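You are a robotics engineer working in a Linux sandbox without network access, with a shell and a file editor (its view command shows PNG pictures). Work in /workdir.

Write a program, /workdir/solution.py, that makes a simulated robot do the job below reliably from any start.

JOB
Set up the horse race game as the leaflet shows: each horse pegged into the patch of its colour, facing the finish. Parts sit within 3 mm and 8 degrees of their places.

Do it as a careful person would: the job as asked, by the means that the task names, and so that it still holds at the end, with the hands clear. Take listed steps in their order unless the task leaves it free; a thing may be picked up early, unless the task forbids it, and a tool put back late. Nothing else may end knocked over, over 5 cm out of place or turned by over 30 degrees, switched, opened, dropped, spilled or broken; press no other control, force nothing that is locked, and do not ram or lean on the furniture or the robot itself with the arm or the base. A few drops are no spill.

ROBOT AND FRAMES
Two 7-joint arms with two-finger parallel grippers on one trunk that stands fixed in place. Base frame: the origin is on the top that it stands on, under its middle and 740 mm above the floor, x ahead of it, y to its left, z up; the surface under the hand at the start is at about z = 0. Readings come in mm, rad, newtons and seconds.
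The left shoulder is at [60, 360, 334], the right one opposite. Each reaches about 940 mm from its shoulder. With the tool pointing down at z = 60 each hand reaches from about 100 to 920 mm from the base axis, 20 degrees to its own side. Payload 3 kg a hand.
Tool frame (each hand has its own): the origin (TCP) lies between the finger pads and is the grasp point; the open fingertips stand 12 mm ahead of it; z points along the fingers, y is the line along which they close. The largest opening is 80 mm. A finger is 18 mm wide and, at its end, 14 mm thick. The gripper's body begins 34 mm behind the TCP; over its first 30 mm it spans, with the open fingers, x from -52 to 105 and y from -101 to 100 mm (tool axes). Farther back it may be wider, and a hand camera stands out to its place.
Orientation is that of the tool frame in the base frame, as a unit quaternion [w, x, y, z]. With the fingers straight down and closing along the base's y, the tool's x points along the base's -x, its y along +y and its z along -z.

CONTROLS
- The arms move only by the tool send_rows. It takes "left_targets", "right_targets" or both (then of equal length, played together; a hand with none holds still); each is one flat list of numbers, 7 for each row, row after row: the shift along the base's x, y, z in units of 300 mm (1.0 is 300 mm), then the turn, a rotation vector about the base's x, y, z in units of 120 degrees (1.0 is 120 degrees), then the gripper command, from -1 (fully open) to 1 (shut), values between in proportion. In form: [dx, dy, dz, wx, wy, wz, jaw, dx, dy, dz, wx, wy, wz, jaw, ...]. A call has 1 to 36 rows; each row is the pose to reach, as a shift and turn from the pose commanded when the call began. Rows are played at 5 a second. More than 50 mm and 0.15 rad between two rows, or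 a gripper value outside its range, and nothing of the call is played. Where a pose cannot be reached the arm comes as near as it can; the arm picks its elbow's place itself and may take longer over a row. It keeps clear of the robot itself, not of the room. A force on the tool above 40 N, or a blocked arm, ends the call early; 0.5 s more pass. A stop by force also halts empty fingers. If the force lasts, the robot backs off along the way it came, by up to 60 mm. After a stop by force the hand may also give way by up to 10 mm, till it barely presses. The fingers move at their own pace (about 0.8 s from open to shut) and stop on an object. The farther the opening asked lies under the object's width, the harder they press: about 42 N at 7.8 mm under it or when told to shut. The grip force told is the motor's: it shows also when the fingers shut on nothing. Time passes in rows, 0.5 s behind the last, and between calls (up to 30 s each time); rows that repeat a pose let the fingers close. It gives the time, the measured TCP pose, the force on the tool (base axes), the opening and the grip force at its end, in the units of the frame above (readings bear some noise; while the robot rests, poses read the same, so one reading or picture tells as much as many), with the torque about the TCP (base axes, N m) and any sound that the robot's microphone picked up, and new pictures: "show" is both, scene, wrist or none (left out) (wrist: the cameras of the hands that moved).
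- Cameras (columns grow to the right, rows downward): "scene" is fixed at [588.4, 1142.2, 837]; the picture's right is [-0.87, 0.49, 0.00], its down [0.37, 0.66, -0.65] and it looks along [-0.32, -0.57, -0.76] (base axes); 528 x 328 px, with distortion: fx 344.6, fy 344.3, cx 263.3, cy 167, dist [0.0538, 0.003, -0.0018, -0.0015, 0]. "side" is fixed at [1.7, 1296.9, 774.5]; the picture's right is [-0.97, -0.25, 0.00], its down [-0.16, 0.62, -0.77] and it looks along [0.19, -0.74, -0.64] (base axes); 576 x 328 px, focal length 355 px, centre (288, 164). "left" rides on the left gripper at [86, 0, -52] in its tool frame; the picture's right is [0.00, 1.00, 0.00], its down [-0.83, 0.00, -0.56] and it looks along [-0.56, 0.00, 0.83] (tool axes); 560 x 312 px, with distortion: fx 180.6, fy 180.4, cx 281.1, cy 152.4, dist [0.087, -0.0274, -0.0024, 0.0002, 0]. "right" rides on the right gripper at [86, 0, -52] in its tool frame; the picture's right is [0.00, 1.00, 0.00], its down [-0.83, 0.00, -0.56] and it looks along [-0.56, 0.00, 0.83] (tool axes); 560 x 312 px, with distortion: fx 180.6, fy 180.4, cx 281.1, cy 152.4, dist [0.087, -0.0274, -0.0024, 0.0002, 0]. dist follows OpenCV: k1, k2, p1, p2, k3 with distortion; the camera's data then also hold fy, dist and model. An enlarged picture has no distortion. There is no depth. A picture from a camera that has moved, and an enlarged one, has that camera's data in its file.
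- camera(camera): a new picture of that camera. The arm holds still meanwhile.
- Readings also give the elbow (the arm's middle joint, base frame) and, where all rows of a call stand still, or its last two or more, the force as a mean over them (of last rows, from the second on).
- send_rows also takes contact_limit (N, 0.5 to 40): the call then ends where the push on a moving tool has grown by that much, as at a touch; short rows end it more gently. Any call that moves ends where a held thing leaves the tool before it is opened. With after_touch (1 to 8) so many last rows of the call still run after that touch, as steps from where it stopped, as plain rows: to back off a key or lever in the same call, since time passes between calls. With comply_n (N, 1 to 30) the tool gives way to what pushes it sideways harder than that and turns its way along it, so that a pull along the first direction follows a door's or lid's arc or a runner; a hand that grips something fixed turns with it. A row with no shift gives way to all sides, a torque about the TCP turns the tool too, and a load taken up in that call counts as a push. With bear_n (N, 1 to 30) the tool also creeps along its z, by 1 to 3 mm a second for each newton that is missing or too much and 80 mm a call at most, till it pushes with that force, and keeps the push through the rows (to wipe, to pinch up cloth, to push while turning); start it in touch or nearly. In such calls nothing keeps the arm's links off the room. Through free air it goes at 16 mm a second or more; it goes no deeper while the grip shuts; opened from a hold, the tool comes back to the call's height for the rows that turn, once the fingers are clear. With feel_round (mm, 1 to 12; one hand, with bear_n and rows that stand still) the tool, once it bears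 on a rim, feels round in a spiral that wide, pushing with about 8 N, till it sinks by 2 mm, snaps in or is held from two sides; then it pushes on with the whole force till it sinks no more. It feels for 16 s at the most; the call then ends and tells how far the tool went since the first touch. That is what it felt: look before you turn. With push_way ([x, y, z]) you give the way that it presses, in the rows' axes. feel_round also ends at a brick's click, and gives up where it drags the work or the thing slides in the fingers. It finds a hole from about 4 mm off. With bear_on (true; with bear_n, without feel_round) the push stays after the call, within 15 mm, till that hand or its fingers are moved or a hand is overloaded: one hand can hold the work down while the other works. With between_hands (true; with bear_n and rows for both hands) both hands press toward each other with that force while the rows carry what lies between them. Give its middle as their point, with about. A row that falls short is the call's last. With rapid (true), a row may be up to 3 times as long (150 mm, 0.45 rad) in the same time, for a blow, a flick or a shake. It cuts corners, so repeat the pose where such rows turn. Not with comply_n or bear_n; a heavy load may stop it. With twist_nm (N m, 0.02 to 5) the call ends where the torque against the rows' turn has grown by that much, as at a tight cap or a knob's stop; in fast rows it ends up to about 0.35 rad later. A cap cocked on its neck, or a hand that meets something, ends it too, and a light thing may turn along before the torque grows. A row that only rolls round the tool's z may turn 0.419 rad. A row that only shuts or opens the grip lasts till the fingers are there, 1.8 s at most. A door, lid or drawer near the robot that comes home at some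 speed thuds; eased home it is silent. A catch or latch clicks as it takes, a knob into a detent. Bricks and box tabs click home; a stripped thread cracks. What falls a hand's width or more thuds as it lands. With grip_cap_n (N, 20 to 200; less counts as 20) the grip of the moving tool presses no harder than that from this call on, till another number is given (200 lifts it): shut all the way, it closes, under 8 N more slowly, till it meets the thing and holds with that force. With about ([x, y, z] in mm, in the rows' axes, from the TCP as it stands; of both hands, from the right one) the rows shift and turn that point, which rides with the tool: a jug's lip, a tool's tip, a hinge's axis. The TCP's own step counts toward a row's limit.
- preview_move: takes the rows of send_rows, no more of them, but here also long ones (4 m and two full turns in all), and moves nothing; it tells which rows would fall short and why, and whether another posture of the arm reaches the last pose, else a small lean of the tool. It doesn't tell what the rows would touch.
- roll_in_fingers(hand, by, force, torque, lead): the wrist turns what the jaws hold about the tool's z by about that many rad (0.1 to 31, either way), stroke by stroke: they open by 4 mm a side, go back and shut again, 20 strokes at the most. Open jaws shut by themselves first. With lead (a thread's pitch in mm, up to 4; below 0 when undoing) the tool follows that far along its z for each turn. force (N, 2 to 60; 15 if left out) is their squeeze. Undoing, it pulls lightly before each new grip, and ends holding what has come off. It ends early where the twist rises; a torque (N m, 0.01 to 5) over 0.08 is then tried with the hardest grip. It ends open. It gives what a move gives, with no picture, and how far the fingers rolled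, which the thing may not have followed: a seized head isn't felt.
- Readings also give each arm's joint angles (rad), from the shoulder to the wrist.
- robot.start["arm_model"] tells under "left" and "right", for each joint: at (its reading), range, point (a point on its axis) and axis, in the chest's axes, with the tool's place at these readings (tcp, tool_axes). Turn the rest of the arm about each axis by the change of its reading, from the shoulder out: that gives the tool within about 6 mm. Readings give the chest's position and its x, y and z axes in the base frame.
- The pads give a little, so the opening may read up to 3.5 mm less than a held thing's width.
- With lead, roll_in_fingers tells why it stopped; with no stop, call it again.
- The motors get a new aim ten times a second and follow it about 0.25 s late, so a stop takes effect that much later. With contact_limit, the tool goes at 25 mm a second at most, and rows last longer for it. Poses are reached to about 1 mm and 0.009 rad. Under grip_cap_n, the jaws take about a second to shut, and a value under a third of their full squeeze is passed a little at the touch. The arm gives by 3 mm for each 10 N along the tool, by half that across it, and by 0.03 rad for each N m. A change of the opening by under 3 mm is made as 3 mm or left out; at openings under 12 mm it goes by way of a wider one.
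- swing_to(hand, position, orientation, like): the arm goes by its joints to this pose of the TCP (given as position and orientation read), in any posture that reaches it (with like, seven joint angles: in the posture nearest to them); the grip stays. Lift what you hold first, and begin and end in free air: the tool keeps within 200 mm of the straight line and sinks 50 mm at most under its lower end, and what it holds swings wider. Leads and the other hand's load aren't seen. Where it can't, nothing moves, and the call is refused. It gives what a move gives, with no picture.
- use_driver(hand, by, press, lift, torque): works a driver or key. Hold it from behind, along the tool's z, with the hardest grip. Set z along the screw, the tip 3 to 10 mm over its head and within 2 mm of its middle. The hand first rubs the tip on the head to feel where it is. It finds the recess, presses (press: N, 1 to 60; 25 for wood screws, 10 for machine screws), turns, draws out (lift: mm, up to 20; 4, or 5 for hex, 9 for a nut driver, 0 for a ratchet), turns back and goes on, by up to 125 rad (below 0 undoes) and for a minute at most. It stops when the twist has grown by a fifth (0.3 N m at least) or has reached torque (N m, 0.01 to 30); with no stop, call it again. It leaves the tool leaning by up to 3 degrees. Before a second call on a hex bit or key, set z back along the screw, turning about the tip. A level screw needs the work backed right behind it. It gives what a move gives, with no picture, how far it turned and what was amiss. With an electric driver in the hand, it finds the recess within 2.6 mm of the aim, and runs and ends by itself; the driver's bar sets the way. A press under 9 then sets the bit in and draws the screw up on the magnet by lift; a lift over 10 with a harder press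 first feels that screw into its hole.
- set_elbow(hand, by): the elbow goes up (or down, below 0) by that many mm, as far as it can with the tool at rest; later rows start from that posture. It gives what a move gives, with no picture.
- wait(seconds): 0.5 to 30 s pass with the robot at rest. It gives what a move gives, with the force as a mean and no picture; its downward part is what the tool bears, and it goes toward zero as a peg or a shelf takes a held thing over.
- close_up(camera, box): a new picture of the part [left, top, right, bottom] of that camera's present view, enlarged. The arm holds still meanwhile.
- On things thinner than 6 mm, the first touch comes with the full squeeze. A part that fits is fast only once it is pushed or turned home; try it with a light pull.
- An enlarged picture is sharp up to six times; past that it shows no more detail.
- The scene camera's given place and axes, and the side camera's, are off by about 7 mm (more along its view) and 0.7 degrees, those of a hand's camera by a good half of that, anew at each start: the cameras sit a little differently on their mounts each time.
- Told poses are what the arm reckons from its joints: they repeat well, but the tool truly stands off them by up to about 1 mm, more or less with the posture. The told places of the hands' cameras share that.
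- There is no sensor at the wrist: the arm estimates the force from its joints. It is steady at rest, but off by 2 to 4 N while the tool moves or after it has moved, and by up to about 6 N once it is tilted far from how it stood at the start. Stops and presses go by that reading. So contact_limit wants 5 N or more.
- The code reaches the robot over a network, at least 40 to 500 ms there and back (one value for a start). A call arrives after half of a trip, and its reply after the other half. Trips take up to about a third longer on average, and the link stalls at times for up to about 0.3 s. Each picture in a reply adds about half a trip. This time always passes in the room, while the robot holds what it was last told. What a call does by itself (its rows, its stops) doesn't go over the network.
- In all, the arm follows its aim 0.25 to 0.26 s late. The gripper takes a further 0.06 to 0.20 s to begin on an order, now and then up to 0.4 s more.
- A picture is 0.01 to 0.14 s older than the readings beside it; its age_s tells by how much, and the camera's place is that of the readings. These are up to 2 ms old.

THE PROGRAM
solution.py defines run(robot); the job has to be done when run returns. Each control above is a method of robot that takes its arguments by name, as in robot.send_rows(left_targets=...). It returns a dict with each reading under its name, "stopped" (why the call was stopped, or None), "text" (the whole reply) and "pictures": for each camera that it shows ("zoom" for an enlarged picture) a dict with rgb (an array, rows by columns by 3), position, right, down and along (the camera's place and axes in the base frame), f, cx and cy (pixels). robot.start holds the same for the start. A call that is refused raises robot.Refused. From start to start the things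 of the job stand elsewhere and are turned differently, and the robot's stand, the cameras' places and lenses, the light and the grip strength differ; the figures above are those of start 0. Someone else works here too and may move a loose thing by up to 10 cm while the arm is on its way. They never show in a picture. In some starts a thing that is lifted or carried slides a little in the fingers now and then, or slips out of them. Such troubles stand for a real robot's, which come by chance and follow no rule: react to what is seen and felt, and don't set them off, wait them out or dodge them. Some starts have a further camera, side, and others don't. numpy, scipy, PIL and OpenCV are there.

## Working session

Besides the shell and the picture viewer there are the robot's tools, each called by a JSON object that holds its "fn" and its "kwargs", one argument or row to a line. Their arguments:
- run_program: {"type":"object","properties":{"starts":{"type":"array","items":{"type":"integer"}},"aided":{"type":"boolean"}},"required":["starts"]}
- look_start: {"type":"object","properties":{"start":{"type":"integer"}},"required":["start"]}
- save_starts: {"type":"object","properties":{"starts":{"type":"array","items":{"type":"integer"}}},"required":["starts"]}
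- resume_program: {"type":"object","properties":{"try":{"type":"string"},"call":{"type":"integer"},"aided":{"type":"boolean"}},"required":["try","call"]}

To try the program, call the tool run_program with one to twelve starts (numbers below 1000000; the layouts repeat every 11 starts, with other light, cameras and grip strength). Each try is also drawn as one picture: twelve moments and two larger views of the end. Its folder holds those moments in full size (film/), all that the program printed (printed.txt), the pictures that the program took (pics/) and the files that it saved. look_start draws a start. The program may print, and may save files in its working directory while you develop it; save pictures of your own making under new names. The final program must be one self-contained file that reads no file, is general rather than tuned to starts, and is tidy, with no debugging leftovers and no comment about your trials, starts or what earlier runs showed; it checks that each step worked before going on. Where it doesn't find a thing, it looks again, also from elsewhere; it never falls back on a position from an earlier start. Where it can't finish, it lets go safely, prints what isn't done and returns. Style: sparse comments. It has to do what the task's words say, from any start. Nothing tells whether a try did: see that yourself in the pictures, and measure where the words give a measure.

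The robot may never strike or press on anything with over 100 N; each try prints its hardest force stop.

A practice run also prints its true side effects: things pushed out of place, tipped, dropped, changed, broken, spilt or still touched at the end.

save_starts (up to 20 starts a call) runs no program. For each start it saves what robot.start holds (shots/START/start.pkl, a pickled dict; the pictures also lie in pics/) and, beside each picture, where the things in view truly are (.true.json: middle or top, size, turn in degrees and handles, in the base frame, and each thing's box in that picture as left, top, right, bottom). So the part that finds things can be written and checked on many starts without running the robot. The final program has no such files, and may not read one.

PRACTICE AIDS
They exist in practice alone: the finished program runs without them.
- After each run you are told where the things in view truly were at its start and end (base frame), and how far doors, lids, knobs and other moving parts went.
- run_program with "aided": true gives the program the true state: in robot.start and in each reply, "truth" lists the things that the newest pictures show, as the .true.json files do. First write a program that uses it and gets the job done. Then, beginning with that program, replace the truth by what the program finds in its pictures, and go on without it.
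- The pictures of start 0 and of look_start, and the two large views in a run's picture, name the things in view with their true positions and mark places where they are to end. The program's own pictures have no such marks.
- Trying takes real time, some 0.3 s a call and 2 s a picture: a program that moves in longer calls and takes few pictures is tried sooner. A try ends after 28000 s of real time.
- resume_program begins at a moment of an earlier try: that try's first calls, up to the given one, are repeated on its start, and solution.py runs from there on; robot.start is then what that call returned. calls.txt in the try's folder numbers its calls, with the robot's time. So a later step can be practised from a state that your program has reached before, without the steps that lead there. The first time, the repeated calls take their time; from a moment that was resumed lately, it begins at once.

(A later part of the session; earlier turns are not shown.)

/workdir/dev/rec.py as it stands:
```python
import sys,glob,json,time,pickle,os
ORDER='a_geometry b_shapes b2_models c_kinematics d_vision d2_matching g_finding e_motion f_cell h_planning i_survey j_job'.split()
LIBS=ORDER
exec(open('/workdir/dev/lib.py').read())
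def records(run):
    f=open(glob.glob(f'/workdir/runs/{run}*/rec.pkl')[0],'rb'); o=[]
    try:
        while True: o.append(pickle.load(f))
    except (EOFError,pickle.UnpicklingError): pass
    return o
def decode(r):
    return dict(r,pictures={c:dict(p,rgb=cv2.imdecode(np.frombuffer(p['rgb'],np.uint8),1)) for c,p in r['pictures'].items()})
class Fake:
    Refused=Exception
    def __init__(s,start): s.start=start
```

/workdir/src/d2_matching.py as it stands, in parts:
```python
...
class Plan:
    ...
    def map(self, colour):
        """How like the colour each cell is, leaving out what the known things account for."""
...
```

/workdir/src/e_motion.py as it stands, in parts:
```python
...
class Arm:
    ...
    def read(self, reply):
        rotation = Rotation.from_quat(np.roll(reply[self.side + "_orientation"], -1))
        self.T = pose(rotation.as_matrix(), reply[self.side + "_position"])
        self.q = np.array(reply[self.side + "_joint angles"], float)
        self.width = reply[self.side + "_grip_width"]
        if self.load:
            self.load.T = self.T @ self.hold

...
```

```bash
cd /workdir; cat src/e_motion.py; cat dev/wrap.py dev/drops2.py
```

```text
# ---------------------------------------------------------------- moving an arm

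JOINT_PACE = np.array([1, 1, 1, 1, .7, .7, .5])
TRANSIT_GAP = 14


class Halt(Exception):
    """A step did not work out."""


class Refusal(Halt):
    """The robot would not make a move."""


class Stuck(Halt):
    """There is no step to take."""


class Lost(Stuck):
    """A part is nowhere to be seen."""


class Arm:
    def __init__(self, cell, side):
        self.cell, self.side = cell, side
        self.chain = Chain(cell.robot.start, side)
        self.lens = cell.robot.start["pictures"][side]
        self.cast, self.mount = colour_cast(self.lens["rgb"]), EYE
        self.load = self.hold = self.grasp = None
        self.opening, self.reluctance, self.barred, self.is_gauged = 80.0, 0, [], False
        self.read(cell.robot.start)
        self.rest = self.q

    @property
    def other(self):
        return next(arm for arm in self.cell.arms if arm is not self)

    @property
    def is_parked(self):
        return self.travel(self.rest) < .2

    def read(self, reply):
        rotation = Rotation.from_quat(np.roll(reply[self.side + "_orientation"], -1))
        self.T = pose(rotation.as_matrix(), reply[self.side + "_position"])
        self.q = np.array(reply[self.side + "_joint angles"], float)
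        self.width = reply[self.side + "_grip_width"]
        if self.load:
            self.load.T = self.T @ self.hold

    def take(self, part, hold):
        self.load, self.hold, self.grasp, part.rivals = part, hold, hold, []

    def held(self):
        return Hold(self.hold, self.width + 1, 0)

    def links(self, q=None):
        centres = self.chain.balls(self.chain.frames(self.q if q is None else q))[0]
        return [Ball(centre, radius) for centre, radius in zip(centres, BALLS[:, 4])]

    def hand(self, q=None):
        T = self.T if q is None else self.chain.frames(q)[0, 6]
        return [box.at(T) for box in PALM + fingers(self.width)]

    def body(self):
        return self.links() + self.hand()

    def berth(self, q=None):
        """The arm and the stand as the other arm has to pass them."""
        return STAND + [ball.grown(10) for ball in self.links(q)] + self.hand(q)

    def outline(self):
        points = hand_points(self.width, fine=False)
        return np.vstack([points, apply(self.hold, self.load.shape.hull)]) if self.load else points

    def gaps(self, q, points, *groups):
        """For each posture its least gap to the arm itself, to what the robot keeps off, and to each group of solids."""
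        frames = self.chain.frames(q)
        balls, X, radii = self.chain.balls(frames), apply(frames[:, 6], points), BALLS[:, 4]
        own = [np.linalg.norm(X - balls[:, i, None], axis=-1) - radii[i] for i in range(WRIST - 1)]
        own += [np.linalg.norm(balls[:, WRIST:] - balls[:, i, None], axis=-1) - radii[i] - radii[WRIST:] for i in range(ELBOW)]
        others = [[clearance(solids, X[:, :count]), clearance(solids, balls[:, UPPER_ARM:], 95) - radii[UPPER_ARM:]]
                  for solids, count in [(KEEP_OFF, HAND_COUNT)] + [(solids, None) for solids in groups]]
        return np.column_stack([np.hstack(gaps).min(1) for gaps in [own] + others])

    def room(self, q, points, solids):
        return self.gaps(q, points, solids).min(1)

    def is_free(self, q):
        """Which postures are well up in free air while the other arm rests."""
        solids = self.cell.solids(self.load) + self.other.berth(self.other.rest) + self.cell.low_air()
        return self.room(q, self.outline(), solids) > TRANSIT_GAP + 6

    def travel(self, q, start=None):
        return np.abs((q - (self.q if start is None else start)) * JOINT_PACE).max(-1)

    def nearest_posture(self, T, like):
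        options = self.chain.postures(T[None])[0]
        distance = np.nan_to_num(np.linalg.norm(options - like, axis=1), nan=np.inf)
        return options[distance.argmin()] if distance.min() < 2 else None

    def moved(self, q, up=0, back=0):
        """The posture near q with the tool raised or drawn back, or None."""
        return self.nearest_posture(shift(z=up) @ self.chain.frames(q)[0, 6] @ shift(z=-back), q)

    def folded(self, first, last):
        return np.array([first, -.45, 0, 2.35, 0, 1.24, last])

    def detours(self, goal):
        ends = [self.q, goal, (self.q + goal) / 2]
        raised = [self.moved(q, rise) for q in ends for rise in (45, 110, 200, 320)]
        facing = [heading(self.chain.frames(q)[0, 6, :3, 3] - self.chain.shoulder) for q in ends[:2]]
        folded = [self.folded(np.radians(a) * self.chain.signs[0], q[6]) for a in facing + [0] for q in ends[:2]]
        eased = [(a + b) / 2 for a, b in zip(ends, (folded[0], folded[3]))]
        return [q for q in raised + folded + eased if q is not None]

    def byways(self, goal):
        """Free postures scattered round both ends of a way and between them."""
        centres = np.repeat([self.q, goal, self.q, goal, (self.q + goal) / 2], 60, 0)
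        spread = np.repeat([.12, .12, .35, .35, .5], 60)[:, None] / JOINT_PACE
        q = centres + spread * np.random.default_rng(0).normal(size=centres.shape)
        free = (self.chain.strain(q) < 6) & (self.chain.slack(q).min(1) > .1) & self.is_free(q)
        return [posture for group, keep in zip(np.split(q, 5), np.split(free, 5)) for posture in group[keep][:6]]

    def route(self, goal, between, barred):
        """Those of the postures between through which the goal is reached in free air, or None."""
        groups = [self.cell.solids(self.load), self.other.berth()] + [[layer] for layer in self.cell.low_air()]
        nodes, points = [self.q, goal] + between, self.outline()
        tight = self.gaps(np.array(nodes[:2]), points, *groups) - 1.5
        if tight[1, :4].min() < 0:
            return None

        def passable(i, j):
            if any(self.travel(nodes[i], a) + self.travel(nodes[j], b) < .1 for a, b in barred):
                return False
            q = np.linspace(nodes[i], nodes[j], int(self.travel(nodes[j], nodes[i]) / .025) + 3)
            need = np.minimum(*(tight[k] + 40 * self.travel(q, nodes[k])[:, None] for k in (0, 1)))
            return (self.gaps(q, points, *groups) >= np.minimum(need, TRANSIT_GAP)).all()

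        queue, reached = [(0, 0, (0,))], set()
        while queue:
            _, cost, path = heapq.heappop(queue)
            last = path[-1]
            if last in reached or (last and not passable(path[-2], last)):
                continue
            if last == 1:
                return [nodes[i] for i in path[1:]]
            reached.add(last)
            for i in set(range(len(nodes))) - reached:
                further = cost + .6 + self.travel(nodes[i], nodes[last])
                heapq.heappush(queue, (further + self.travel(nodes[i], goal), further, path + (i,)))
        return None

    def legs(self, start, end):
        """Splits a swing so that the tool keeps near the straight line in each leg."""
        track = self.chain.frames(np.linspace(start, end, 9))[:, 6, :3, 3]
        bow = np.linalg.norm(track - np.linspace(track[0], track[-1], 9), axis=1).max()
        if bow < 130 and track[:, 2].min() > min(track[0, 2], track[-1, 2]) - 30:
            return [end]
        return self.legs(start, (start + end) / 2) + self.legs((start + end) / 2, end)

    def trace(self, q):
        """Rows along the track that the tool takes in a swing."""
        track = self.chain.frames(np.linspace(self.q, q, 200))[:, 6]
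        steps = np.array([untwist(step) for step in inv(track[:-1]) @ track[1:]])
        length = np.cumsum(np.maximum(np.linalg.norm(steps[:, :3], axis=1) / 36, np.linalg.norm(steps[:, 3:], axis=1) / .11))
        marks = np.linspace(0, length[-1], int(length[-1]) + 2)[1:37]
        return self.rows(track[1:][np.searchsorted(length, marks - 1e-9)])

    def swing(self, q):
        """Goes to a posture by the joints, or by rows where the robot won't swing; False if it will do neither."""
        T = self.chain.frames(q)[0, 6]
        try:
            reply = self.cell.call("swing_to", hand=self.side, position=T[:3, 3].tolist(), like=q.tolist(),
                                   orientation=np.roll(Rotation.from_matrix(T[:3, :3]).as_quat(), 1).tolist())
        except Refusal:
            rows = self.trace(q)
            if not self.reaches(rows):
                return False
            reply = self.cell.call("send_rows", **rows)
        self.check(reply)
        return True

    def follow(self, path):
        """Swings through postures till the arm has strayed from them; gives a stretch that was refused, if any."""
        for goal in path:
            start = self.q
            for q in self.legs(start, goal):
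                if not self.swing(q):
                    return [(start, goal), (self.q, goal)]
                if self.travel(q) > .2:
                    return []
        return []

    def go(self, goal):
        """Brings the arm to a posture, or one with the same tool pose, through free air; False if there is no way."""
        barred, T = [], self.chain.frames(goal)[0, 6]
        for _ in range(7):
            between = self.detours(goal)
            path = self.route(goal, between, barred) or self.route(goal, between + self.byways(goal), barred)
            if not path or len(barred) > 6:
                break
            barred += self.follow(path)
            if np.abs(apply(self.T, PALM_CORNERS) - apply(T, PALM_CORNERS)).max() < 8:
                return True
        return False

    def rows(self, poses):
        moves = (poses[:, :3, 3] - self.T[:3, 3]) / 300
        spins = Rotation.from_matrix(poses[:, :3, :3] @ self.T[:3, :3].T).as_rotvec() / np.radians(120)
        return {self.side + "_targets": np.c_[moves, spins, np.full(len(poses), 1 - self.opening / 40)].ravel().tolist()}

    def line(self, goals, step):
        poses = [self.T]
        for goal in goals:
            start, change = poses[-1], untwist(inv(poses[-1]) @ goal)
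            count = int(max(np.linalg.norm(change[:3]) / step, np.linalg.norm(change[3:]) / .1)) + 1
            poses += [start @ twist(change * k / count) for k in range(1, count + 1)]
        return self.rows(np.array(poses[1:37]))

    def reaches(self, rows):
        return "fall short" not in self.cell.robot.preview_move(**rows)["text"]

    def slide(self, *goals, step=25, **options):
        """Moves the tool in straight lines; True if it was stopped on the way."""
        reply = self.cell.call("send_rows", **self.line(goals, step), **options)
        self.check(reply, may_stop=True)
        return bool(reply["stopped"])

    def feel_down(self):
        """Bears down lightly and feels round for a hole."""
        rows = self.rows(np.array([self.T] * 2))
        self.check(self.cell.call("send_rows", **rows, bear_n=10, feel_round=3, push_way=[0, 0, -1]), may_stop=True)

    def rise(self, height):
        self.slide(shift(z=min(height, 12)) @ self.T, shift(z=height) @ self.T)

    def grip(self, opening):
        self.opening = float(opening)
        self.cell.call("send_rows", **{self.side + "_targets": [0] * 6 + [1 - self.opening / 40]})

    def check(self, reply, may_stop=False):
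        if self.load and self.width < 3:
            part, self.load = self.load, None
            part.known = False
            raise Halt(f"the {part.name} slipped out")
        if reply["stopped"] and not may_stop:
            raise Halt(f"the {self.side} arm was stopped")

    def choose_rest(self):
        """Folded, and turned as far outwards as the room allows."""
        outward = np.sign(self.chain.shoulder[1]) * self.chain.signs[0]
        options = np.array([self.folded(outward * a, -.8) for a in np.radians([-20, 0, 20, 45, 70, 90])])
        free = self.room(options, hand_points(80, fine=False), self.cell.bounds()) > 20
        self.rest = options[np.flatnonzero(free).max(initial=0)]

    def park(self):
        return self.is_parked or self.go(self.rest)

    def approach(self, q, up=0, back=0):
        """Goes to above or behind a posture, which is barred from then on if there is no way right up to it."""
        goal = self.moved(q, up, back)
        if goal is None or not self.go(goal) or not self.reaches(self.line(self.chain.frames(q)[:, 6], 25)):
            self.barred.append(q)
            raise Halt(f"the {self.side} arm has no way there")

    def free_postures(self, poses, before, things, robot):
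        """For each tool pose the easiest posture that is clear there and at the pose before it, and its cost."""
        options, earlier = self.chain.postures(poses), self.chain.postures(before)
        strain, hand = np.maximum(self.chain.strain(options), self.chain.strain(earlier)), hand_points(20, fine=False)
        strain[self.travel(options, earlier) > .7] = np.inf
        for barred in self.barred:
            strain[self.travel(options, barred) < .2] = np.inf
            strain[np.linalg.norm((poses - self.chain.frames(barred)[0, 6])[:, :3, 3], axis=1) < 80] += 2.5
        q, cost = options[:, 0].copy(), np.full(len(poses), np.inf)
        for choice in strain.argsort(1).T[[0, 3, 7, 12]]:
            rows = np.flatnonzero(strain[np.arange(len(poses)), choice] < np.minimum(cost, 14))
            if len(rows):
                there, above = options[rows, choice[rows]], earlier[rows, choice[rows]]
                gap = np.min([self.room(there, hand[:0], things), self.room(there, hand, robot),
                              self.room(above, hand, things + robot)], 0)
                trial = strain[rows, choice[rows]] + 2 * crowding(gap * .4, 1.6)
                better = rows[trial < cost[rows]]
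                q[better], cost[better] = options[better, choice[better]], trial[trial < cost[rows]]
        return q, cost

    def best_postures(self, poses):
        """For each tool pose the easiest posture and its cost."""
        q = self.chain.postures(poses)
        cost = self.chain.strain(q) + .35 * np.nan_to_num(self.travel(q))
        return q[np.arange(len(q)), cost.argmin(1)], cost.min(1)

    def look(self, points, zoom=None):
        """A picture of the hand's camera that takes in these points."""
        d = apply(inv(self.T @ CAMERA @ self.mount), points)
        ray = d[:, :2] / np.maximum(d[:, 2:], 1)
        ray *= 1 + .06 * dot(ray, ray).clip(0, 1.5)[:, None]
        uv = ray * self.lens["f"] + [self.lens["cx"], self.lens["cy"]]
        view = View(self.cell.photograph(self.side, uv.min(0) - 4, uv.max(0) + 4, zoom), self.cast, self.mount)
        hand = [box.at(view.tool) for box in PALM[:3] + fingers(self.width)]
        view.blockers = hand + self.links()[:WRIST] + self.other.body() + STAND
        return view


# DEV
import pickle,time,sys,io,traceback
np.set_printoptions(precision=1,suppress=True,linewidth=220)
def _show(way):
    if not way[1]: return 'NO WAY'
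    o=f'{way[0]:.1f}'
    for st in way[1]:
        if isinstance(st,Station):
            if st.T is None: continue
            o+=f' [{st.arm.side[0]} c{st.cost:.1f} tilt{angle(st.T[:3,2],-Z_AXIS):.0f} roll{np.degrees(np.arcsin(st.T[2,1])):.0f} at{inv(st.hold.T)[:3,3].round()} w{st.hold.width:.0f}+{st.opening-st.hold.width:.0f}{"" if st.closing is EYE else " HINGE"}]'
        else: o+=f' <meet {st.giver.chain.frames(st.giving)[0,6,:3,3].round()} w{st.hold.width:.0f}>'
    return o
_K=np.array([1,1,1,57.3,57.3,57.3])
class _Rec:
    def __init__(s,robot,log):
        s.robot,s.start,s.Refused,s.log,s.n,s.t=robot,robot.start,robot.Refused,log,0,0
        s.out=open('rec.pkl','wb'); pickle.dump(robot.start,s.out); s.truth=[]
    def __getattr__(s,name):
        def f(**k):
            s.n+=1
            if s.n>1800: s.log('CALL CAP'); raise SystemExit('call cap')
            try: r=getattr(s.robot,name)(**k)
            except s.Refused as e:
                pickle.dump((name,k,str(e)),s.out); s.log('  REFUSED',name,k.get('hand'),np.array(k.get('position',0)),str(e)[:160]); raise
            q=dict(r); q['pictures']={c:dict(p,rgb=cv2.imencode('.png',p['rgb'])[1].tobytes()) for c,p in r.get('pictures',{}).items()}
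            pickle.dump((name,k,q),s.out); s.out.flush(); s.t=r.get('t',s.t); s.truth=r.get('truth') or s.truth
            if name=='send_rows' and r['stopped']:
                sd='left' if 'left_targets' in k else 'right'
                s.log('   rows',sd[0],len(k[sd+'_targets'])//7,np.array(r[sd+'_position']),'F',np.array(r[sd+'_force']),'w',r[sd+'_grip_width'],str(r['stopped']).split('):')[-1][:50])
            if name=='swing_to' and r['stopped']: s.log('   SWING STOPPED',r['text'][:300])
            for line in r.get('text','').split('\n'):
                if 'sound' in line.lower() or 'heard' in line.lower(): s.log('   SOUND',line[:200])
            return r
        return f
def _snapper(G,R,path):
    """dumps cell states at each advance and stock-taking"""
    import pickle
    out=open(path,'wb'); V=G['View']; init=V.__init__; seen={}
    def init2(s,picture,cast=1,mount=G['EYE'],blockers=()):
        init(s,picture,cast,mount,blockers); s.args=(picture,cast)
    V.__init__=init2
    def solid(b): return ('box',b.T,b.half) if hasattr(b,'half') else ('ball',b.centre,b.extent)
    def state(c):
        things=[c.board,c.leaflet]+c.blocks+c.parts
        return dict(n=R.n,surveyed=c.surveyed,truth=R.truth,things=[(t.T,t.known,t.not_at) for t in things],
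                    arms=[dict({k:getattr(a,k) for k in('T','q','width','mount','hold','grasp','opening','reluctance','barred','rest')},load=c.parts.index(a.load) if a.load else None) for a in c.arms])
    def view(v):
        if getattr(v,'key',None) is None:
            v.key=len(seen); seen[v.key]=1; p,cast=v.args
            pickle.dump(('view',v.key,dict(p,rgb=G['cv2'].imencode('.png',p['rgb'])[1].tobytes()),cast,G['inv'](v.told)@v.T,[solid(b) for b in v.blockers]),out)
        return v.key
    adv,stock=G['advance'],G['take_stock']
    def advance(c,name,slot,*a):
        pickle.dump(('advance',state(c),name,slot),out); out.flush(); return adv(c,name,slot,*a)
    def take_stock(c,views,*a,**k):
        pickle.dump(('stock',state(c),[view(v) for v in views]),out); out.flush(); return stock(c,views,*a,**k)
    G['advance'],G['take_stock']=advance,take_stock
_run=run
def run(robot):
    G=globals(); file=open('log.txt','w'); t0=time.process_time()
    def log(*a): print(f'{R.n:4d} {R.t:6.1f} {time.process_time()-t0:4.0f}',*a,file=file,flush=True)
    R=_Rec(robot,log); depth=[]; sup=[]; held=[]; G['LOG']=log; _snapper(G,R,'snap.pkl')
    def tr(name,centre):
        ts=[t for t in R.truth if name in t['name']]
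        if not ts: return ''
        t=min(ts,key=lambda t:np.linalg.norm(centre-t['centre'])); return f"| true {np.array(t['centre'])-centre} yaw {t['yaw']} tilt {t.get('tilt')}"
    def hook(name,before=None,after=None):
        f=G[name]
        def g(*a,**k):
            if before: before(*a,**k)
            depth.append(name)
            try: r=f(*a,**k)
            except Halt as e:
                if len(depth)<4 and name!='advance': log('HALT in',name,e)
                raise
            except Exception:
                log('BUG in',name,traceback.format_exc()); raise
            finally: depth.pop()
            if after: after(r,*a,**k)
            return r
        G[name]=g
    names={HORSE:'horse',FENCE:'fence',CUP:'cup',POST:'post',BEAM:'beam',BOARD:'board'}
    def refined(r,shape,T,views,*a,**k):
        sup.append(r[1])
        if depth and depth[-1] in('inspect','aim','hand_over','review'):
            v=views[0]; ax=v.tool if depth[-1]=='gauge' else EYE; C=apply(r[0],shape.centre)
            d=np.r_[(C-apply(T,shape.centre))@ax[:3,:3],untwist(r[0]@inv(T))[3:]@ax[:3,:3]*57.3]
            log('    fit',depth[-1],names[shape],f'{r[1]:.2f}',d,f'yaw {heading(r[0][:3,0]):.1f} tilt {angle(r[0][:3,2],Z_AXIS):.1f}',tr(names[shape],C))
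    hook('refine',None,refined)
    hook('glimpse_board',None,lambda r,c:log('glimpse',round(r.score,2),r.T is not None and (r.T[:2,3],round(heading(r.T[:3,0])))))
    hook('find_board',None,lambda r,c:log('board',c.board.T[:3,3],round(heading(c.board.T[:3,0]),1)))
    hook('align_camera',None,lambda r,a,*_:log('align',a.side,r,untwist(a.mount)*_K,a.cell.board.T[:3,3],round(heading(a.cell.board.T[:3,0]),1)))
    hook('tour',None,lambda r,*a,**k:log('tour',[v.eye for v in r]))
    hook('search',None,lambda r,th,*a,**k:log('   search',th.name,[(round(float(f.score),2),*apply(f.T,th.shape.centre).round().astype(int).tolist()) for f in r[:5]]))
    hook('tumbled_finds',None,lambda r,th,*a,**k:log('   tumbled',th.name,[(round(float(f.score),2),*apply(f.T,th.shape.centre).round().astype(int).tolist(),round(angle(f.T[:3,2],Z_AXIS))) for f in ranked(r)[:4]]))
    hook('is_doubtful',None,lambda r,th,*a:r and log('   doubtful',th.name))
    hook('take_stock',None,lambda r,c,v,*a:log('stock; missing',[p.name for p in c.parts+c.blocks if not p.known],c.leaflet.T is not None))
    hook('hunt',lambda c,p,*a:log('HUNT',p.name),lambda r,c,p,*a:log(' found',p.name,p.centre,f'tilt {angle(p.T[:3,2],Z_AXIS):.0f}',len(p.rivals),tr(p.name,p.centre)))
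    hook('plan',None,lambda r,c,p,g:log(' plan',p.name,p.centre,_show(r)))
    hook('fill',lambda c,n,s:log('=== ',n,s[:3,3]))
    for n in('pick','hand_over','place'): hook(n,(lambda n:lambda *a:log(' ',n))(n))
    for n in('inspect','aim'): hook(n)
    hook('close_on',None,lambda r,a,h:log('   closed',r,a.width,h.width))
    hook('insert',None,lambda r,a,t,*_:log('   INSERT',r,round(height_over(a,t),1),(a.T-t)[:3,3]))
    def gauged(r,a,v,**k):
        d=a.hold@inv(a.grasp); C=a.load.centre
        log('    gauge',' '.join(f'{s:.2f}' for s in sup[:8]),f'n{len(sup)} {max(sup):.2f}','SLID' if a.grasp is not held[0] else '',(a.hold-held[0])[:3,3],(untwist(a.hold@inv(held[0]))*_K)[3:],f'tilt {angle(a.load.T[:3,2],Z_AXIS):.1f}',tr(names[a.load.shape],C))
    def gauging(a,v,**k): sup.clear(); held[:]=[a.grasp]
    hook('gauge',gauging,gauged)
    hook('check_seat',lambda *a:sup.clear(),lambda r,c,p,seat,v:log('    seat',p.name,r,p.T is seat,' '.join(f'{s:.2f}' for s in sup),tr(names[p.shape],apply(seat,p.shape.centre))))
    hook('right_way_up',None,lambda r,sh,T,v,b:r is not T and depth[-1:]!=['search'] and log('    FLIP',names[sh],depth[-1:],apply(T,sh.centre),r[:3,2]))
    hook('advance'); hook('get_ready'); hook('hindrance',None,lambda r,*a:log('  hindrance',[p.name for p in r]))
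    hook('review',lambda c:log('REVIEW')); hook('set_aside',lambda *a:log('SET ASIDE'))
    hook('make_room',lambda c,p,g:log('MAKE ROOM',p.name,p.centre))
    hook('shove',lambda c,p,s:log('SHOVE',p.name,p.centre,s.arm.side,f'tilt {angle(s.T[:3,2],-Z_AXIS):.0f}',s.T[:3,3],s.closing[:3,3]),lambda r,c,p,s:log('  shoved to',p.centre,tr(p.name,p.centre)))
    _run(R); log('end')


import random
_run2=run
SLOTS[:]=SLOTS[6:7]+SLOTS[11:]
def run(robot):
    G=globals(); rng=random.Random(int(robot.start['pictures']['scene']['rgb'].sum())); done=set(); p0=G['pick']
    def pick(cell,part,station):
        p0(cell,part,station); arm=station.arm
        if arm.load and part.name not in done:
            done.add(part.name); a=rng.choice([-1,1])*(55 if part.shape is not POST else 30)
            try:
                arm.rise(30)
                arm.slide(part.T@shift(*part.shape.centre)@turn('x',a)@shift(*-part.shape.centre)@inv(part.T)@arm.T,contact_limit=8)
            finally:
                G['LOG']('DROP',part.name,a,part.centre,part.T[:3,2])
                arm.grip(min(80,arm.width+30)); arm.grip(0); arm.check({'stopped':None})
    G['pick']=pick
    _run2(robot)
```

```bash
cd /workdir; for s in 1 5 9; do echo "## $s"; grep -n -B8 -A3 "was missed" runs/044_start$s/log.txt | cut -c1-260 | head -40; done
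```

```text
## 1
144- 222  465.6  217     seat post True True 0.63 0.49 | true [-0.4 -1.   0.1] yaw 133.0 tilt 0
145- 222  465.6  217     seat post True True 0.57 0.46 | true [-0.4 -0.6  0.1] yaw 84.0 tilt 0
146- 222  465.6  217 stock; missing [] True
147- 222  465.6  217  found post [483.4 161.   59.9] tilt 0 0 | true [-0.4 -1.   0.1] yaw 133.0 tilt 0
148- 222  465.6  219  plan beam [ 330.9 -124.5    8. ] 7.3 [l c0.3 tilt0 roll-0 at[-0. -8. 13.] w26+14] <meet [467. 246. 188.] w16> [r c0.2 tilt15 roll0 at[-55.   0.  14.] w16+7]
149- 222  465.6  219   pick
150- 229  482.7  219     fit inspect beam 0.82 [ 0.5  0.7 -0.7  0.  -0.1 -0. ] yaw 1.2 tilt 90.0 | true [-0.4 -0.2  0.7] yaw 91.0 tilt 90
151- 230  486.6  219    rows l 4 [ 330.4 -123.9   21.4] F [-1.3  0.2  2.2] w 40.0  the force on the tool changed by as much as was a
152: 232  489.1  219 HALT in pick the beam was missed
153- 232  489.1  219 HUNT beam
154- 237  491.9  220 tour [array([457.3,  60.2, 376.1])]
155- 240  495.4  220 tour [array([196.7,  59.8, 375.4])]
--
175- 260  541.1  259 tour [array([525.1, 229.3, 354.1])]
176- 260  541.1  260     seat post True True 0.55 0.39 | true [-0.4 -0.6  0.1] yaw 84.0 tilt 0
177- 260  541.1  260 stock; missing [] True
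178- 260  541.1  260  found post [239.4 160.6  59.9] tilt 0 0 | true [-0.4 -0.6  0.1] yaw 84.0 tilt 0
179- 260  541.1  261  plan beam [ 332.  -124.6    8. ] 7.4 [r c0.3 tilt0 roll0 at[-0. -8. 13.] w26+14] <meet [353. 225. 187.] w16> [l c0.2 tilt15 roll0 at[-75.   0.  14.] w16+7]
180- 260  541.1  261   pick
181- 267  559.5  262     fit inspect beam 0.87 [-1.9  0.2 -0.9 -0.  -0.1 -0.2] yaw 1.0 tilt 90.0 | true [0.9 0.5 0.9] yaw 91.0 tilt 90
182- 268  563.4  262    rows r 4 [ 330.9 -124.1   21.5] F [ 2.4 -0.3  1.3] w 40.0  the force on the tool changed by as much as was a
183: 270  566.6  262 HALT in pick the beam was missed
184- 270  566.6  262 HUNT beam
185- 275  569.6  262 tour [array([ 461.8, -316.7,  377.6])]
186- 280  574.5  263 tour [array([551.9,  77.5, 378. ])]
## 5
217- 361  783.5  292     gauge 0.75 0.47 0.54 0.67 0.68 0.42 0.38 n7 0.75  [-0.7  0.2 -0.3] [-0.2  0.   0.1] tilt 0.5 | true [ 0.5 -2.4  0.8] yaw 106.0 tilt 0
218- 361  783.5  292    INSERT True -0.4 [-0.2  0.3 -0.4]
219- 364  787.3  292     seat post True True 0.71 0.53 | true [ 0.2 -0.2  0.1] yaw 106.0 tilt 0
220- 364  787.3  292 ===  beam [116.   0.  75.]
221- 364  787.3  294  plan beam [279.4 -13.6   8. ] 7.5 [r c0.3 tilt0 roll-0 at[30.  8. 13.] w26+14] <meet [259. 316. 193.] w16> [l c0.1 tilt0 roll0 at[-55.   0.  14.] w16+7]
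222- 364  787.3  294   pick
223- 368  794.3  294     fit inspect beam 0.89 [-3.5 -1.8 -0.9 -0.  -0.   0.1] yaw 2.6 tilt 90.0 | true [1.1 0.4 0.9] yaw 93.0 tilt 90
224- 369  798.6  294    rows r 4 [306.2 -14.3  21.3] F [0.5 0.3 1.3] w 40.0  the force on the tool changed by as much as was a
225: 371  801.3  294 HALT in pick the beam was missed
226- 371  801.3  294 HUNT beam
227- 376  804.2  294 tour [array([ 457.5, -198.1,  375. ])]
228- 381  808.5  295 tour [array([518.1,  25.2, 373.7])]
## 9
147- 301  549.9  174     seat beam False False 0.08 0.15 0.12 0.09 | true [  66.9 -279.1 -102.2] yaw 95.0 tilt 90
148- 301  549.9  175    search beam [(1.09, 400, 84, 8), (0.83, 400, 84, 13), (0.8, 400, 81, 8), (0.47, 401, 80, 13)]
149- 301  549.9  175 stock; missing [] True
150- 301  549.9  175  found beam [399.7  83.6   8. ] tilt 90 0 | true [0.3 0.4 0. ] yaw 95.0 tilt 90
151- 301  549.9  177  plan beam [399.7  83.6   8. ] 7.3 [r c0.3 tilt0 roll-0 at[ 0.  8. 13.] w26+14] <meet [415. 370. 188.] w16> [l c0.2 tilt15 roll0 at[-55.   0.  14.] w16+7]
152- 301  549.9  177   pick
153- 309  571.7  178     fit inspect beam 0.83 [-1.   1.2 -1.1 -0.  -0.1  0.1] yaw 5.2 tilt 90.0 | true [ 1.2 -0.8  1.1] yaw 95.0 tilt 90
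154- 310  575.6  178    rows r 4 [399.3  84.4  21.7] F [0.3 0.5 1.4] w 39.5  the force on the tool changed by as much as was a
155: 312  578.0  178 HALT in pick the beam was missed
156- 312  578.0  178 HUNT beam
157- 317  580.1  178 tour [array([543.5,  78.9, 374.3])]
158- 320  583.6  179 tour [array([ 521.8, -186. ,  351.8])]
```

```bash
cd /workdir; cat src/b2_models.py; sed -n 1,60p src/c_kinematics.py
```

```text
PATCHES = {"yellow": (-132, 18), "blue": (-68, 54), "red": (-132, 90),
           "black": (-68, -90), "orange": (-132, -54), "purple": (-68, -18)}
BOARD_HEIGHT, BLOCK_HEIGHT, PEG, POST_HEIGHT = 22, 20, 10, 76
LETTER_STEMS = (-60.8, -36.1, -20.9, -8.2, 6.9, 48.5, 61)
HORSE_OUTLINE = [
    (-28.7, 29.8), (-31, 27.9), (-24.9, 24.7), (-18, 25.9), (-17.6, 22.8), (-19.7, 18.9), (-24.3, 17.3),
    (-30.4, 11.9), (-28.6, 9.9), (-23.3, 14), (-18.1, 14.8), (-14.4, 16.5), (-14.8, 14), (-18.4, 11.8), (-21.4, 6),
    (-18.4, 6), (-16.2, 9.7), (-10.6, 12.3), (-7.4, 17.8), (-2, 16.6), (4.9, 16.7), (9.2, 13.4), (12.1, 11),
    (7.3, 7.7), (8.2, 6), (10.4, 6), (16.2, 10.4), (13.2, 15.9), (18.8, 15.4), (28.6, 9.2), (29.8, 11.6),
    (19.7, 19), (14.4, 20.4), (15, 24.1), (18.1, 29.1), (21.1, 29.1), (25.6, 25.3), (29.3, 24.7), (31, 27.2),
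    (27.6, 32.2), (24.2, 35.9), (23.4, 40), (21.2, 37.2), (16.2, 37.9), (17.3, 35.9), (11.6, 35.9), (13.1, 34.1),
    (7.5, 32.4), (4.4, 29.1), (-3.2, 27.7), (-10.4, 29.7), (-15.6, 29.1), (-19.2, 31), (-24.3, 31.6), (-29.7, 35.8)]


def peg(x=0.0):
    return lathe([(0, -PEG), (1.5, -PEG), (3, 1.5 - PEG), (3, 0), (0, 0)], "wood", x)


def horse_shape():
    label = [(-6, 17), (6, 17), (6, 27), (-6, 27)]
    marks = [stroke((a[0], 5 * s, a[1]), (b[0], 5 * s, b[1]), s * Y_AXIS, 0, 1.6)
             for s in (1, -1) for a, b in zip(label, label[1:] + label[:1])]

    def paint(X, normals, colours):
        colours[(np.abs(normals[:, 1]) > .5) & (np.abs(X[:, 0]) < 6.5) & (np.abs(X[:, 2] - 22) < 5.5)] = ""

    boxes = [Box((-31, -5, 9), (31, 5, 36)), Box((12, -5, 36), (26, 5, 40)), Box((-25, -6.5, 0), (25, 6.5, 9)),
             Box((-19, -3, -PEG), (19, 3, 0))]
    pieces = [prism(HORSE_OUTLINE, 5, "own"), slab(-25, 25, 0, 6, 6.5, "wood", .8), peg(-16), peg(16)]
    return Shape(pieces, [(0, 0, 360), (93, 0, 360), (-93, 0, 360), (180, 4.5, 360)], marks, paint, boxes)


def fence_shape():
    posts = [slab(x - 5, x + 5, 0, 30, 5, "own", .8, 2) for x in (-48, 0, 48)]
    rails = [slab(-56, 56, z, z + 7, 4, "own", .8, 2) for z in (8.5, 21.5)]
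    boxes = [Box((-56, -5, 8), (56, 5, 30))] + [Box((x - 5, -5, z), (x + 5, 5, 8)) for x, z in ((-48, -PEG), (0, 0), (48, -PEG))]
    return Shape(posts + rails + [peg(-48), peg(48)], [(0, 0, 180), (90, 0, 360), (180, 0, 180)], boxes=boxes, turns=2)


def cup_shape():
    profile = [(0, 0), (11, 0), (11, 4.5), (4, 7), (4, 15), (11, 22), (13, 40), (11.5, 40), (9.7, 23), (0, 19)]
    boxes = [Box((-12, -12, 18), (12, 12, 40)), Box((-10, -10, 0), (10, 10, 6)), Box((-3, -3, -PEG), (3, 3, 18))]
    return Shape([lathe(profile, "own"), peg()], [(0, 0, 0), (87, 0, 360), (180, 0, 0)], boxes=boxes, turns=ROUND)


def post_shape():
    bands, top = np.linspace(14.6, 70.6, 6), POST_HEIGHT
    shaft = lathe([(0, 0), (9, 0), (9, 4), (7, 6), (7, top), (0, top)], "white")
    tip = lathe([(0, top), (3, top), (3, top + 8.5), (1.5, top + PEG), (0, top + PEG)], "wood")

    def paint(X, normals, colours):
        colours[np.searchsorted(bands, X[:, 2]) % 2 == 1] = "own"

    boxes = [Box((-7, -7, 0), (7, 7, top)), Box((-3, -3, -PEG), (3, 3, top + PEG))]
    marks = [ring(z * Z_AXIS, 7, 24, upright=True) for z in bands]
    return Shape([shaft, tip, peg()], [(0, 0, 0), (91.6, 0, 360)], marks, paint, boxes, turns=ROUND)


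def beam_shape():
    def paint(X, normals, colours):
        colours[(np.abs(normals[:, 1]) > .5) & (np.abs(X[:, 0]) < 64)] = ""

    marks = [stroke(*[(-s * (stem + 2.3 * side), 8 * s, z) for z in (4, 22)], s * Y_AXIS, -side, 3.5)
             for stem, s, side in lattice(LETTER_STEMS, (1, -1), (1, -1))]
    return Shape([slab(-134, 134, 0, 26, 8, "own", 1.2, 2)], [(0, 0, 180), (90, 0, 180)], marks, paint, convex=True, turns=2)


def block_shape(length, width):
    return Shape([slab(-length / 2, length / 2, -BLOCK_HEIGHT, 0, width / 2, "own", 1.5, 4)], [(0, 0, 180)], convex=True, turns=2)


def leaflet_shape():
    """The lowest strip of the sheet with its two pictures; the boxes take in the whole stand."""
    lean = turn("y", -62)
    outline = apply(lean, np.array([(0, 0, -3), (100, 0, -3), (100, 0, 0), (0, 0, 0.)]))[:, ::2]
    pictures = [[(16, -56), (84, -56), (84, -146), (16, -146)], [(15, 130), (56, 152), (73, 84), (43, 50)]]
    marks = [stroke(*apply(lean, np.c_[[a, b], [0, 0]]), lean[:3, 2])
             for corners in pictures for a, b in zip(corners, corners[1:] + corners[:1])]

    def paint(X, normals, colours):
        sheet = X @ lean[:3, :2]
        for corners in pictures:
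            colours[[cv2.pointPolygonTest(np.float32(corners), tuple(point), False) > 0 for point in sheet]] = "own"

    boxes = [Box((0, -210, -24), (300, 210, 0), lean), Box((0, -210, 0), (193, 210, 4)), Box((70, -210, 0), (193, 210, 125))]
    return Shape([prism(outline, 210, "", 0, 4)], [(0, 0, 40)], marks, paint, boxes, convex=True)


def board_shape():
    holes = ([(x, y) for x in range(-148, 77, 32) for y in range(-90, 91, 36)]
             + [(x, y) for x in (-152, -56, -24, 72, 116) for y in (-122, 122)] + [(158, 18)])
    marks = [ring(np.array([x, y, 0]), 3.6, 10) for x, y in holes]
    for y, s in itertools.product(range(-108, 109, 36), (1, -1)):
        marks.append(stroke((-175, y + .8 * s, 0), (102, y + .8 * s, 0), Z_AXIS, s, 6))
    for (x, y), s in itertools.product(PATCHES.values(), (1, -1)):
        marks.append(stroke((x - 24, y + 14 * s, 0), (x + 24, y + 14 * s, 0), Z_AXIS, 0, 4))
        marks.append(stroke((x + 28 * s, y - 10, 0), (x + 28 * s, y + 10, 0), Z_AXIS))
    marks += [stroke((x, -108, 0), (x, 108, 0), Z_AXIS, 0, 4) for x in (104, 116, 128)]
    marks += [stroke((104, y, 0), (128, y, 0), Z_AXIS, 0, 6) for y in range(-108, 109, 12)]

    def paint(X, normals, colours):
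        top = normals[:, 2] > .5
        colours[top] = "green"
        track = top & (X[:, 0] < 128) & (np.abs(X[:, 1]) < 108)
        chequer = np.where(((X[track, 0] - 104) // 12 + X[track, 1] // 12) % 2, "black", "white")
        colours[track] = np.where(X[track, 0] > 104, chequer, "own")
        for colour, centre in PATCHES.items():
            colours[top & (np.abs(X[:, :2] - centre) < (26, 12)).all(1)] = colour

    return Shape([slab(-180, 180, -BOARD_HEIGHT, 0, 136, "", 1.5, 4)], [(0, 0, 360)], marks, paint, convex=True)


# Fence and beam have much the same outline upside down. Their tells are spots that are pale (1) or coloured (-1),
# as parted by a limit on the ratio of a pixel's weakest to its strongest channel.
Flip = namedtuple("Flip", "T tells limit")


def fence_flip(shape):
    x, y, z = shape.skin.T
    over_pegs = (z > 29.9) & (np.hypot(np.abs(x) - 48, y) < 3)
    return Flip(shift(z=30) @ turn("x", 180), np.where(shape.colours == "wood", -1, over_pegs), .8)


def beam_flip(shape):
    reading, lettered = -shape.skin[:, 0] * shape.normals[:, 1], (shape.colours == "") & (np.abs(shape.skin[:, 2] - 13) < 8.5)
    stems = np.abs(reading[:, None] - LETTER_STEMS).min(1) < 1.6
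    return Flip(shift(z=26) @ turn("x", 180), lettered * np.where(np.abs(reading + 28) < 4, -1, stems), .66)


BOARD, LEAFLET, BLOCKS = board_shape(), leaflet_shape(), (block_shape(175, 210), block_shape(130, 240))
HORSE, FENCE, CUP, POST, BEAM = horse_shape(), fence_shape(), cup_shape(), post_shape(), beam_shape()
PEG_REACH = {HORSE: 16, FENCE: 48, CUP: 0, POST: 0, BEAM: 122}
FLIPS = {FENCE: fence_flip(FENCE), BEAM: beam_flip(BEAM)}

# The leaflet's steps: each part with its pose on the board, whose x points to the finish.
SLOTS = ([(f"{colour} horse", shift(*patch)) for colour, patch in PATCHES.items()]
         + [("fence", shift(x, y)) for y in (122, -122) for x in (-104, 24)] + [("cup", shift(158, 18))]
         + [("post", shift(116, y)) for y in (122, -122)] + [("beam", shift(116, 0, POST_HEIGHT - 1) @ turn("z", 90))])

# ---------------------------------------------------------------- arm and hand shapes

LINKS = [(0, 0, 0), (0, 0, -90), (0, 316, 90), (82.5, 0, 90), (-82.5, 384, -90), (0, 0, 90), (88, 207, 90)]
JOINT_SIGNS = {"left": [-1, 1, -1, -1, -1, -1, -1], "right": [1, 1, 1, -1, 1, -1, 1]}
JOINT_ZEROS = np.array([0, 0, 0, 0, 0, np.pi, np.pi])
SWIVELS = np.radians([0, 180] + [s * a for a in (3, 7, 12, 19, 28, 40, 55, 70, 88, 108, 130, 155) for s in (1, -1)])
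# Balls round the right arm's links: frame, centre, radius. The left arm is its mirror image.
BALLS = np.array([
    (0, 0, 0, -105, 66), (1, 0, 0, 0, 62), (1, 0, 0, 72, 62), (1, 0, 0, -72, 62),
    (2, 0, 0, -215, 66), (2, 0, 0, -145, 58), (2, 15, 0, -75, 62),
    (3, 0, 0, 55, 60), (3, 0, 0, -55, 60), (4, 0, 0, -290, 62), (4, 0, 0, -215, 58),
    (4, 0, 45, -150, 45), (4, 0, 85, -85, 38), (4, 0, 78, 0, 56), (5, 0, 0, 0, 55),
    (6, 0, 0, -250, 50), (6, 0, 0, -200, 48), (6, 0, 0, -150, 48)], float)
UPPER_ARM, ELBOW, WRIST = 4, 7, 13
PALM = [Box((-20, -102, -110), (21, 102, -40)), Box((-17, -96, -42), (17, 96, -34)),
        Box((-53, -17, -85), (-20, 17, -45)), Box((-14, -13, -28), (14, 13, 1), shift(86, 0, -52) @ turn("y", -34)),
        Box((20, -6, -98), (80, 6, -68)), Box((-36, -50, -152), (36, 92, -110))]
DOWNWARD = turn("y", 180)
CAMERA = frame(unit([-0.8268, 0, -0.5624]), unit([-0.5624, 0, 0.8268]), (86, 0, -52))
TABLE = Box((-1200, -2000, -100), (1200, 2000, 0))
TRUNK = [Ball((0, 0, z), 51) for z in (10, 40, 70)] + [
    Box((-125, -30, 80), (75, 30, 117)), Box((-22, -22, 0), (22, 22, 900), shift(-10, 0, 115) @ turn("y", -13))]
COLUMNS = [Ball((60, y, z), r) for y in (-360, 360) for z, r in ((0, 78), (40, 75), (80, 70), (125, 64), (170, 60))]
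FEET = [Box((-94, y - w, 0), (60, y + w, z)) for y in (-360, 360) for w, z in ((95, 25), (70, 110))]
STAND = TRUNK + COLUMNS + FEET
# The robot keeps this far from its own parts.
KEEP_OFF = ([solid.grown(4) for solid in TRUNK] + [solid.grown(8) for solid in FEET]
            + [Ball((60, y, z), 96) for y in (-354, 354) for z in (0, 35, 70, 105, 140)])


def fingers(width):
    w = width / 2
    halves = [((-9, w, -6), (9, w + 15, 12)), ((-10, w + 9, -15), (10, w + 21, -6)),
              ((-11, w + 10, -34), (11, w + 27, -15))]
    return [Box(lo, hi, turn("z", a)) for lo, hi in halves for a in (0, 180)]


PALM_POINTS = np.vstack([b.skin(s) for b, s in zip(PALM, (13, 9, 16, 14, 20, 30))])
PALM_CORNERS = np.vstack([b.skin(36) for b in PALM])


@functools.lru_cache(64)
def hand_points(width, fine=True):
    if fine:
        return np.vstack([PALM_POINTS] + [b.skin(6.5) for b in fingers(width)])
    return np.vstack([PALM_CORNERS] + [b.skin(20) for b in fingers(width)])


HAND_COUNT = len(hand_points(80, fine=False))


class Chain:
    """Forward and inverse kinematics of one arm, in the joint angles that the robot tells."""

    def __init__(self, start, side):
        model = start["arm_model"][side]
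        self.shoulder = np.array(start["chest position"]) + model["point"][0]
        self.low, self.high = np.array(model["range"]).T
        self.signs = np.array(JOINT_SIGNS[side])
```

```bash
cd /workdir; cat dev/st.py | head -60; cat > dev/y1.py <<'E'
import sys
exec(open('dev/st.py').read())
R=list(records(sys.argv[1]))
for n in map(int,sys.argv[2:]):
    name,k,r=R[n]
    print(n,name,{a:(np.round(np.array(b).reshape(-1,7)*[300,300,300,120,120,120,1],2).tolist() if 'targets' in a else b) for a,b in k.items()})
    print(r['text'][:900] if isinstance(r,dict) else r)
E
python dev/y1.py 044_start1 228 230 231
```

```text
exec(open('/workdir/dev/rec.py').read())
np.set_printoptions(precision=1,suppress=True,linewidth=220)
exec(open('/workdir/dev/wrap.py').read().split('_K=')[0].replace('# DEV',''))
class Snap:
    def __init__(s,run):
        s.dir=glob.glob(f'/workdir/runs/{run}')[0]; s.start=pickle.load(open(s.dir+'/rec.pkl','rb')); f=open(s.dir+'/snap.pkl','rb'); s.pics={}; s.steps=[]
        try:
            while True:
                e=pickle.load(f)
                if e[0]=='view': s.pics[e[1]]=e[2:]
                else: s.steps.append(e)
        except (EOFError,pickle.UnpicklingError): pass
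    def cell(s,st):
        c=Cell(Fake(s.start)); c.surveyed=st['surveyed']; c.truth=st['truth']; c.n=st['n']
        for t,(T,k,na) in zip([c.board,c.leaflet]+c.blocks+c.parts,st['things']): t.T,t.known,t.not_at=T,k,list(na)
        for a,d in zip(c.arms,st['arms']):
            a.__dict__.update(d); a.barred=list(a.barred); a.load=None if d['load'] is None else c.parts[d['load']]
        return c
    def view(s,key):
        p,cast,mount,bl=s.pics[key]; p=dict(p,rgb=cv2.imdecode(np.frombuffer(p['rgb'],np.uint8),1))
        v=View(p,cast,mount,[Box(-b[2],b[2],b[1]) if b[0]=='box' else Ball(b[1],b[2]) for b in bl]); v.raw=p['rgb']; return v
    def at(s,kind,n,i=0):
        e=[e for e in s.steps if e[0]==kind and e[1]['n']>=n][i]; c=s.cell(e[1])
        return (c,e[2],e[3]) if kind=='advance' else (c,[s.view(k) for k in e[2]])
228 preview_move {'left_targets': [[0.1, 0.08, -20.17, -0.04, 0.04, -0.02, 0.0], [0.19, 0.15, -40.33, -0.08, 0.08, -0.04, 0.0], [0.29, 0.23, -60.5, -0.12, 0.11, -0.06, 0.0]]}
every row is in reach
230 send_rows {'left_targets': [[-0.62, 0.59, -9.33, 0.0, -0.04, -0.14, 0.0], [-0.62, 0.59, -24.33, 0.0, -0.04, -0.14, 0.0], [-0.62, 0.59, -39.33, 0.0, -0.04, -0.14, 0.0], [-0.62, 0.59, -61.33, 0.0, -0.04, -0.14, 0.0]], 'contact_limit': 8}
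t: 486.6
left_position: [330.4, -123.9, 21.4]
left_orientation: [-0.001, 1.0, 0.008, 0.0]
left_force: [-1.3, 0.2, 2.2]
left_ft_torque: [0.04, -0.19, 0.08]
left_grip_width: 40.0
left_finger_force: 0.0
left_joint angles: [0.937, 0.59, 0.108, 2.162, -0.159, 0.398, -1.953]
left_elbow: [197.1, 158.0, 551.1]
right_position: [60.5, -774.7, 401.0]
right_orientation: [0.0, 0.375, 0.927, -0.002]
right_force: [1.4, 0.9, 0.4]
right_ft_torque: [-0.24, 0.16, 0.12]
right_grip_width: 0.0
right_finger_force: 31.4
right_joint angles: [-1.515, -0.454, -0.047, 2.353, -0.023, 1.237, -0.78]
right_elbow: [53.0, -296.1, 653.9]
left joints allow a turn about the tool's z of: [2.269, -4.712]
chest position: [-0.0, -0.1, 334.2]
chest axes: [[1.0, 0.0, 0.0], [0.0, 1.0, 0.0], [0.0, 0.0, 1.0]]
stopped in row 4 (left hand): the force on the tool changed by as much as was asked; the commanded pose now lies on the row's
231 send_rows {'left_targets': [[-0.0, 0.0, 1.5, 0.0, -0.0, -0.0, 0.0], [-0.0, 0.0, 1.5, 0.0, -0.0, -0.0, 0.0]]}
t: 487.8
left_position: [330.3, -123.7, 22.7]
left_orientation: [-0.001, 1.0, 0.008, 0.001]
left_force: [-0.9, 0.1, 0.9]
left_ft_torque: [0.06, -0.19, 0.07]
left_grip_width: 40.0
left_finger_force: 0.0
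left_joint angles: [0.937, 0.586, 0.108, 2.162, -0.159, 0.4, -1.951]
left_elbow: [197.0, 159.0, 551.9]
right_position: [60.5, -774.7, 401.0]
right_orientation: [0.0, 0.375, 0.927, -0.002]
right_force: [1.3, 1.0, 0.2]
right_ft_torque: [-0.26, 0.12, 0.13]
right_grip_width: 0.0
right_finger_force: 31.1
right_joint angles: [-1.515, -0.454, -0.047, 2.353, -0.023, 1.237, -0.78]
right_elbow: [53.0, -296.1, 653.9]
left joints allow a turn about the tool's z of: [2.269, -4.712]
chest position: [-0.0, -0.1, 334.2]
chest axes: [[1.0, 0.0, 0.0], [0.0, 1.0, 0.0], [0.0, 0.0, 1.0]]
```

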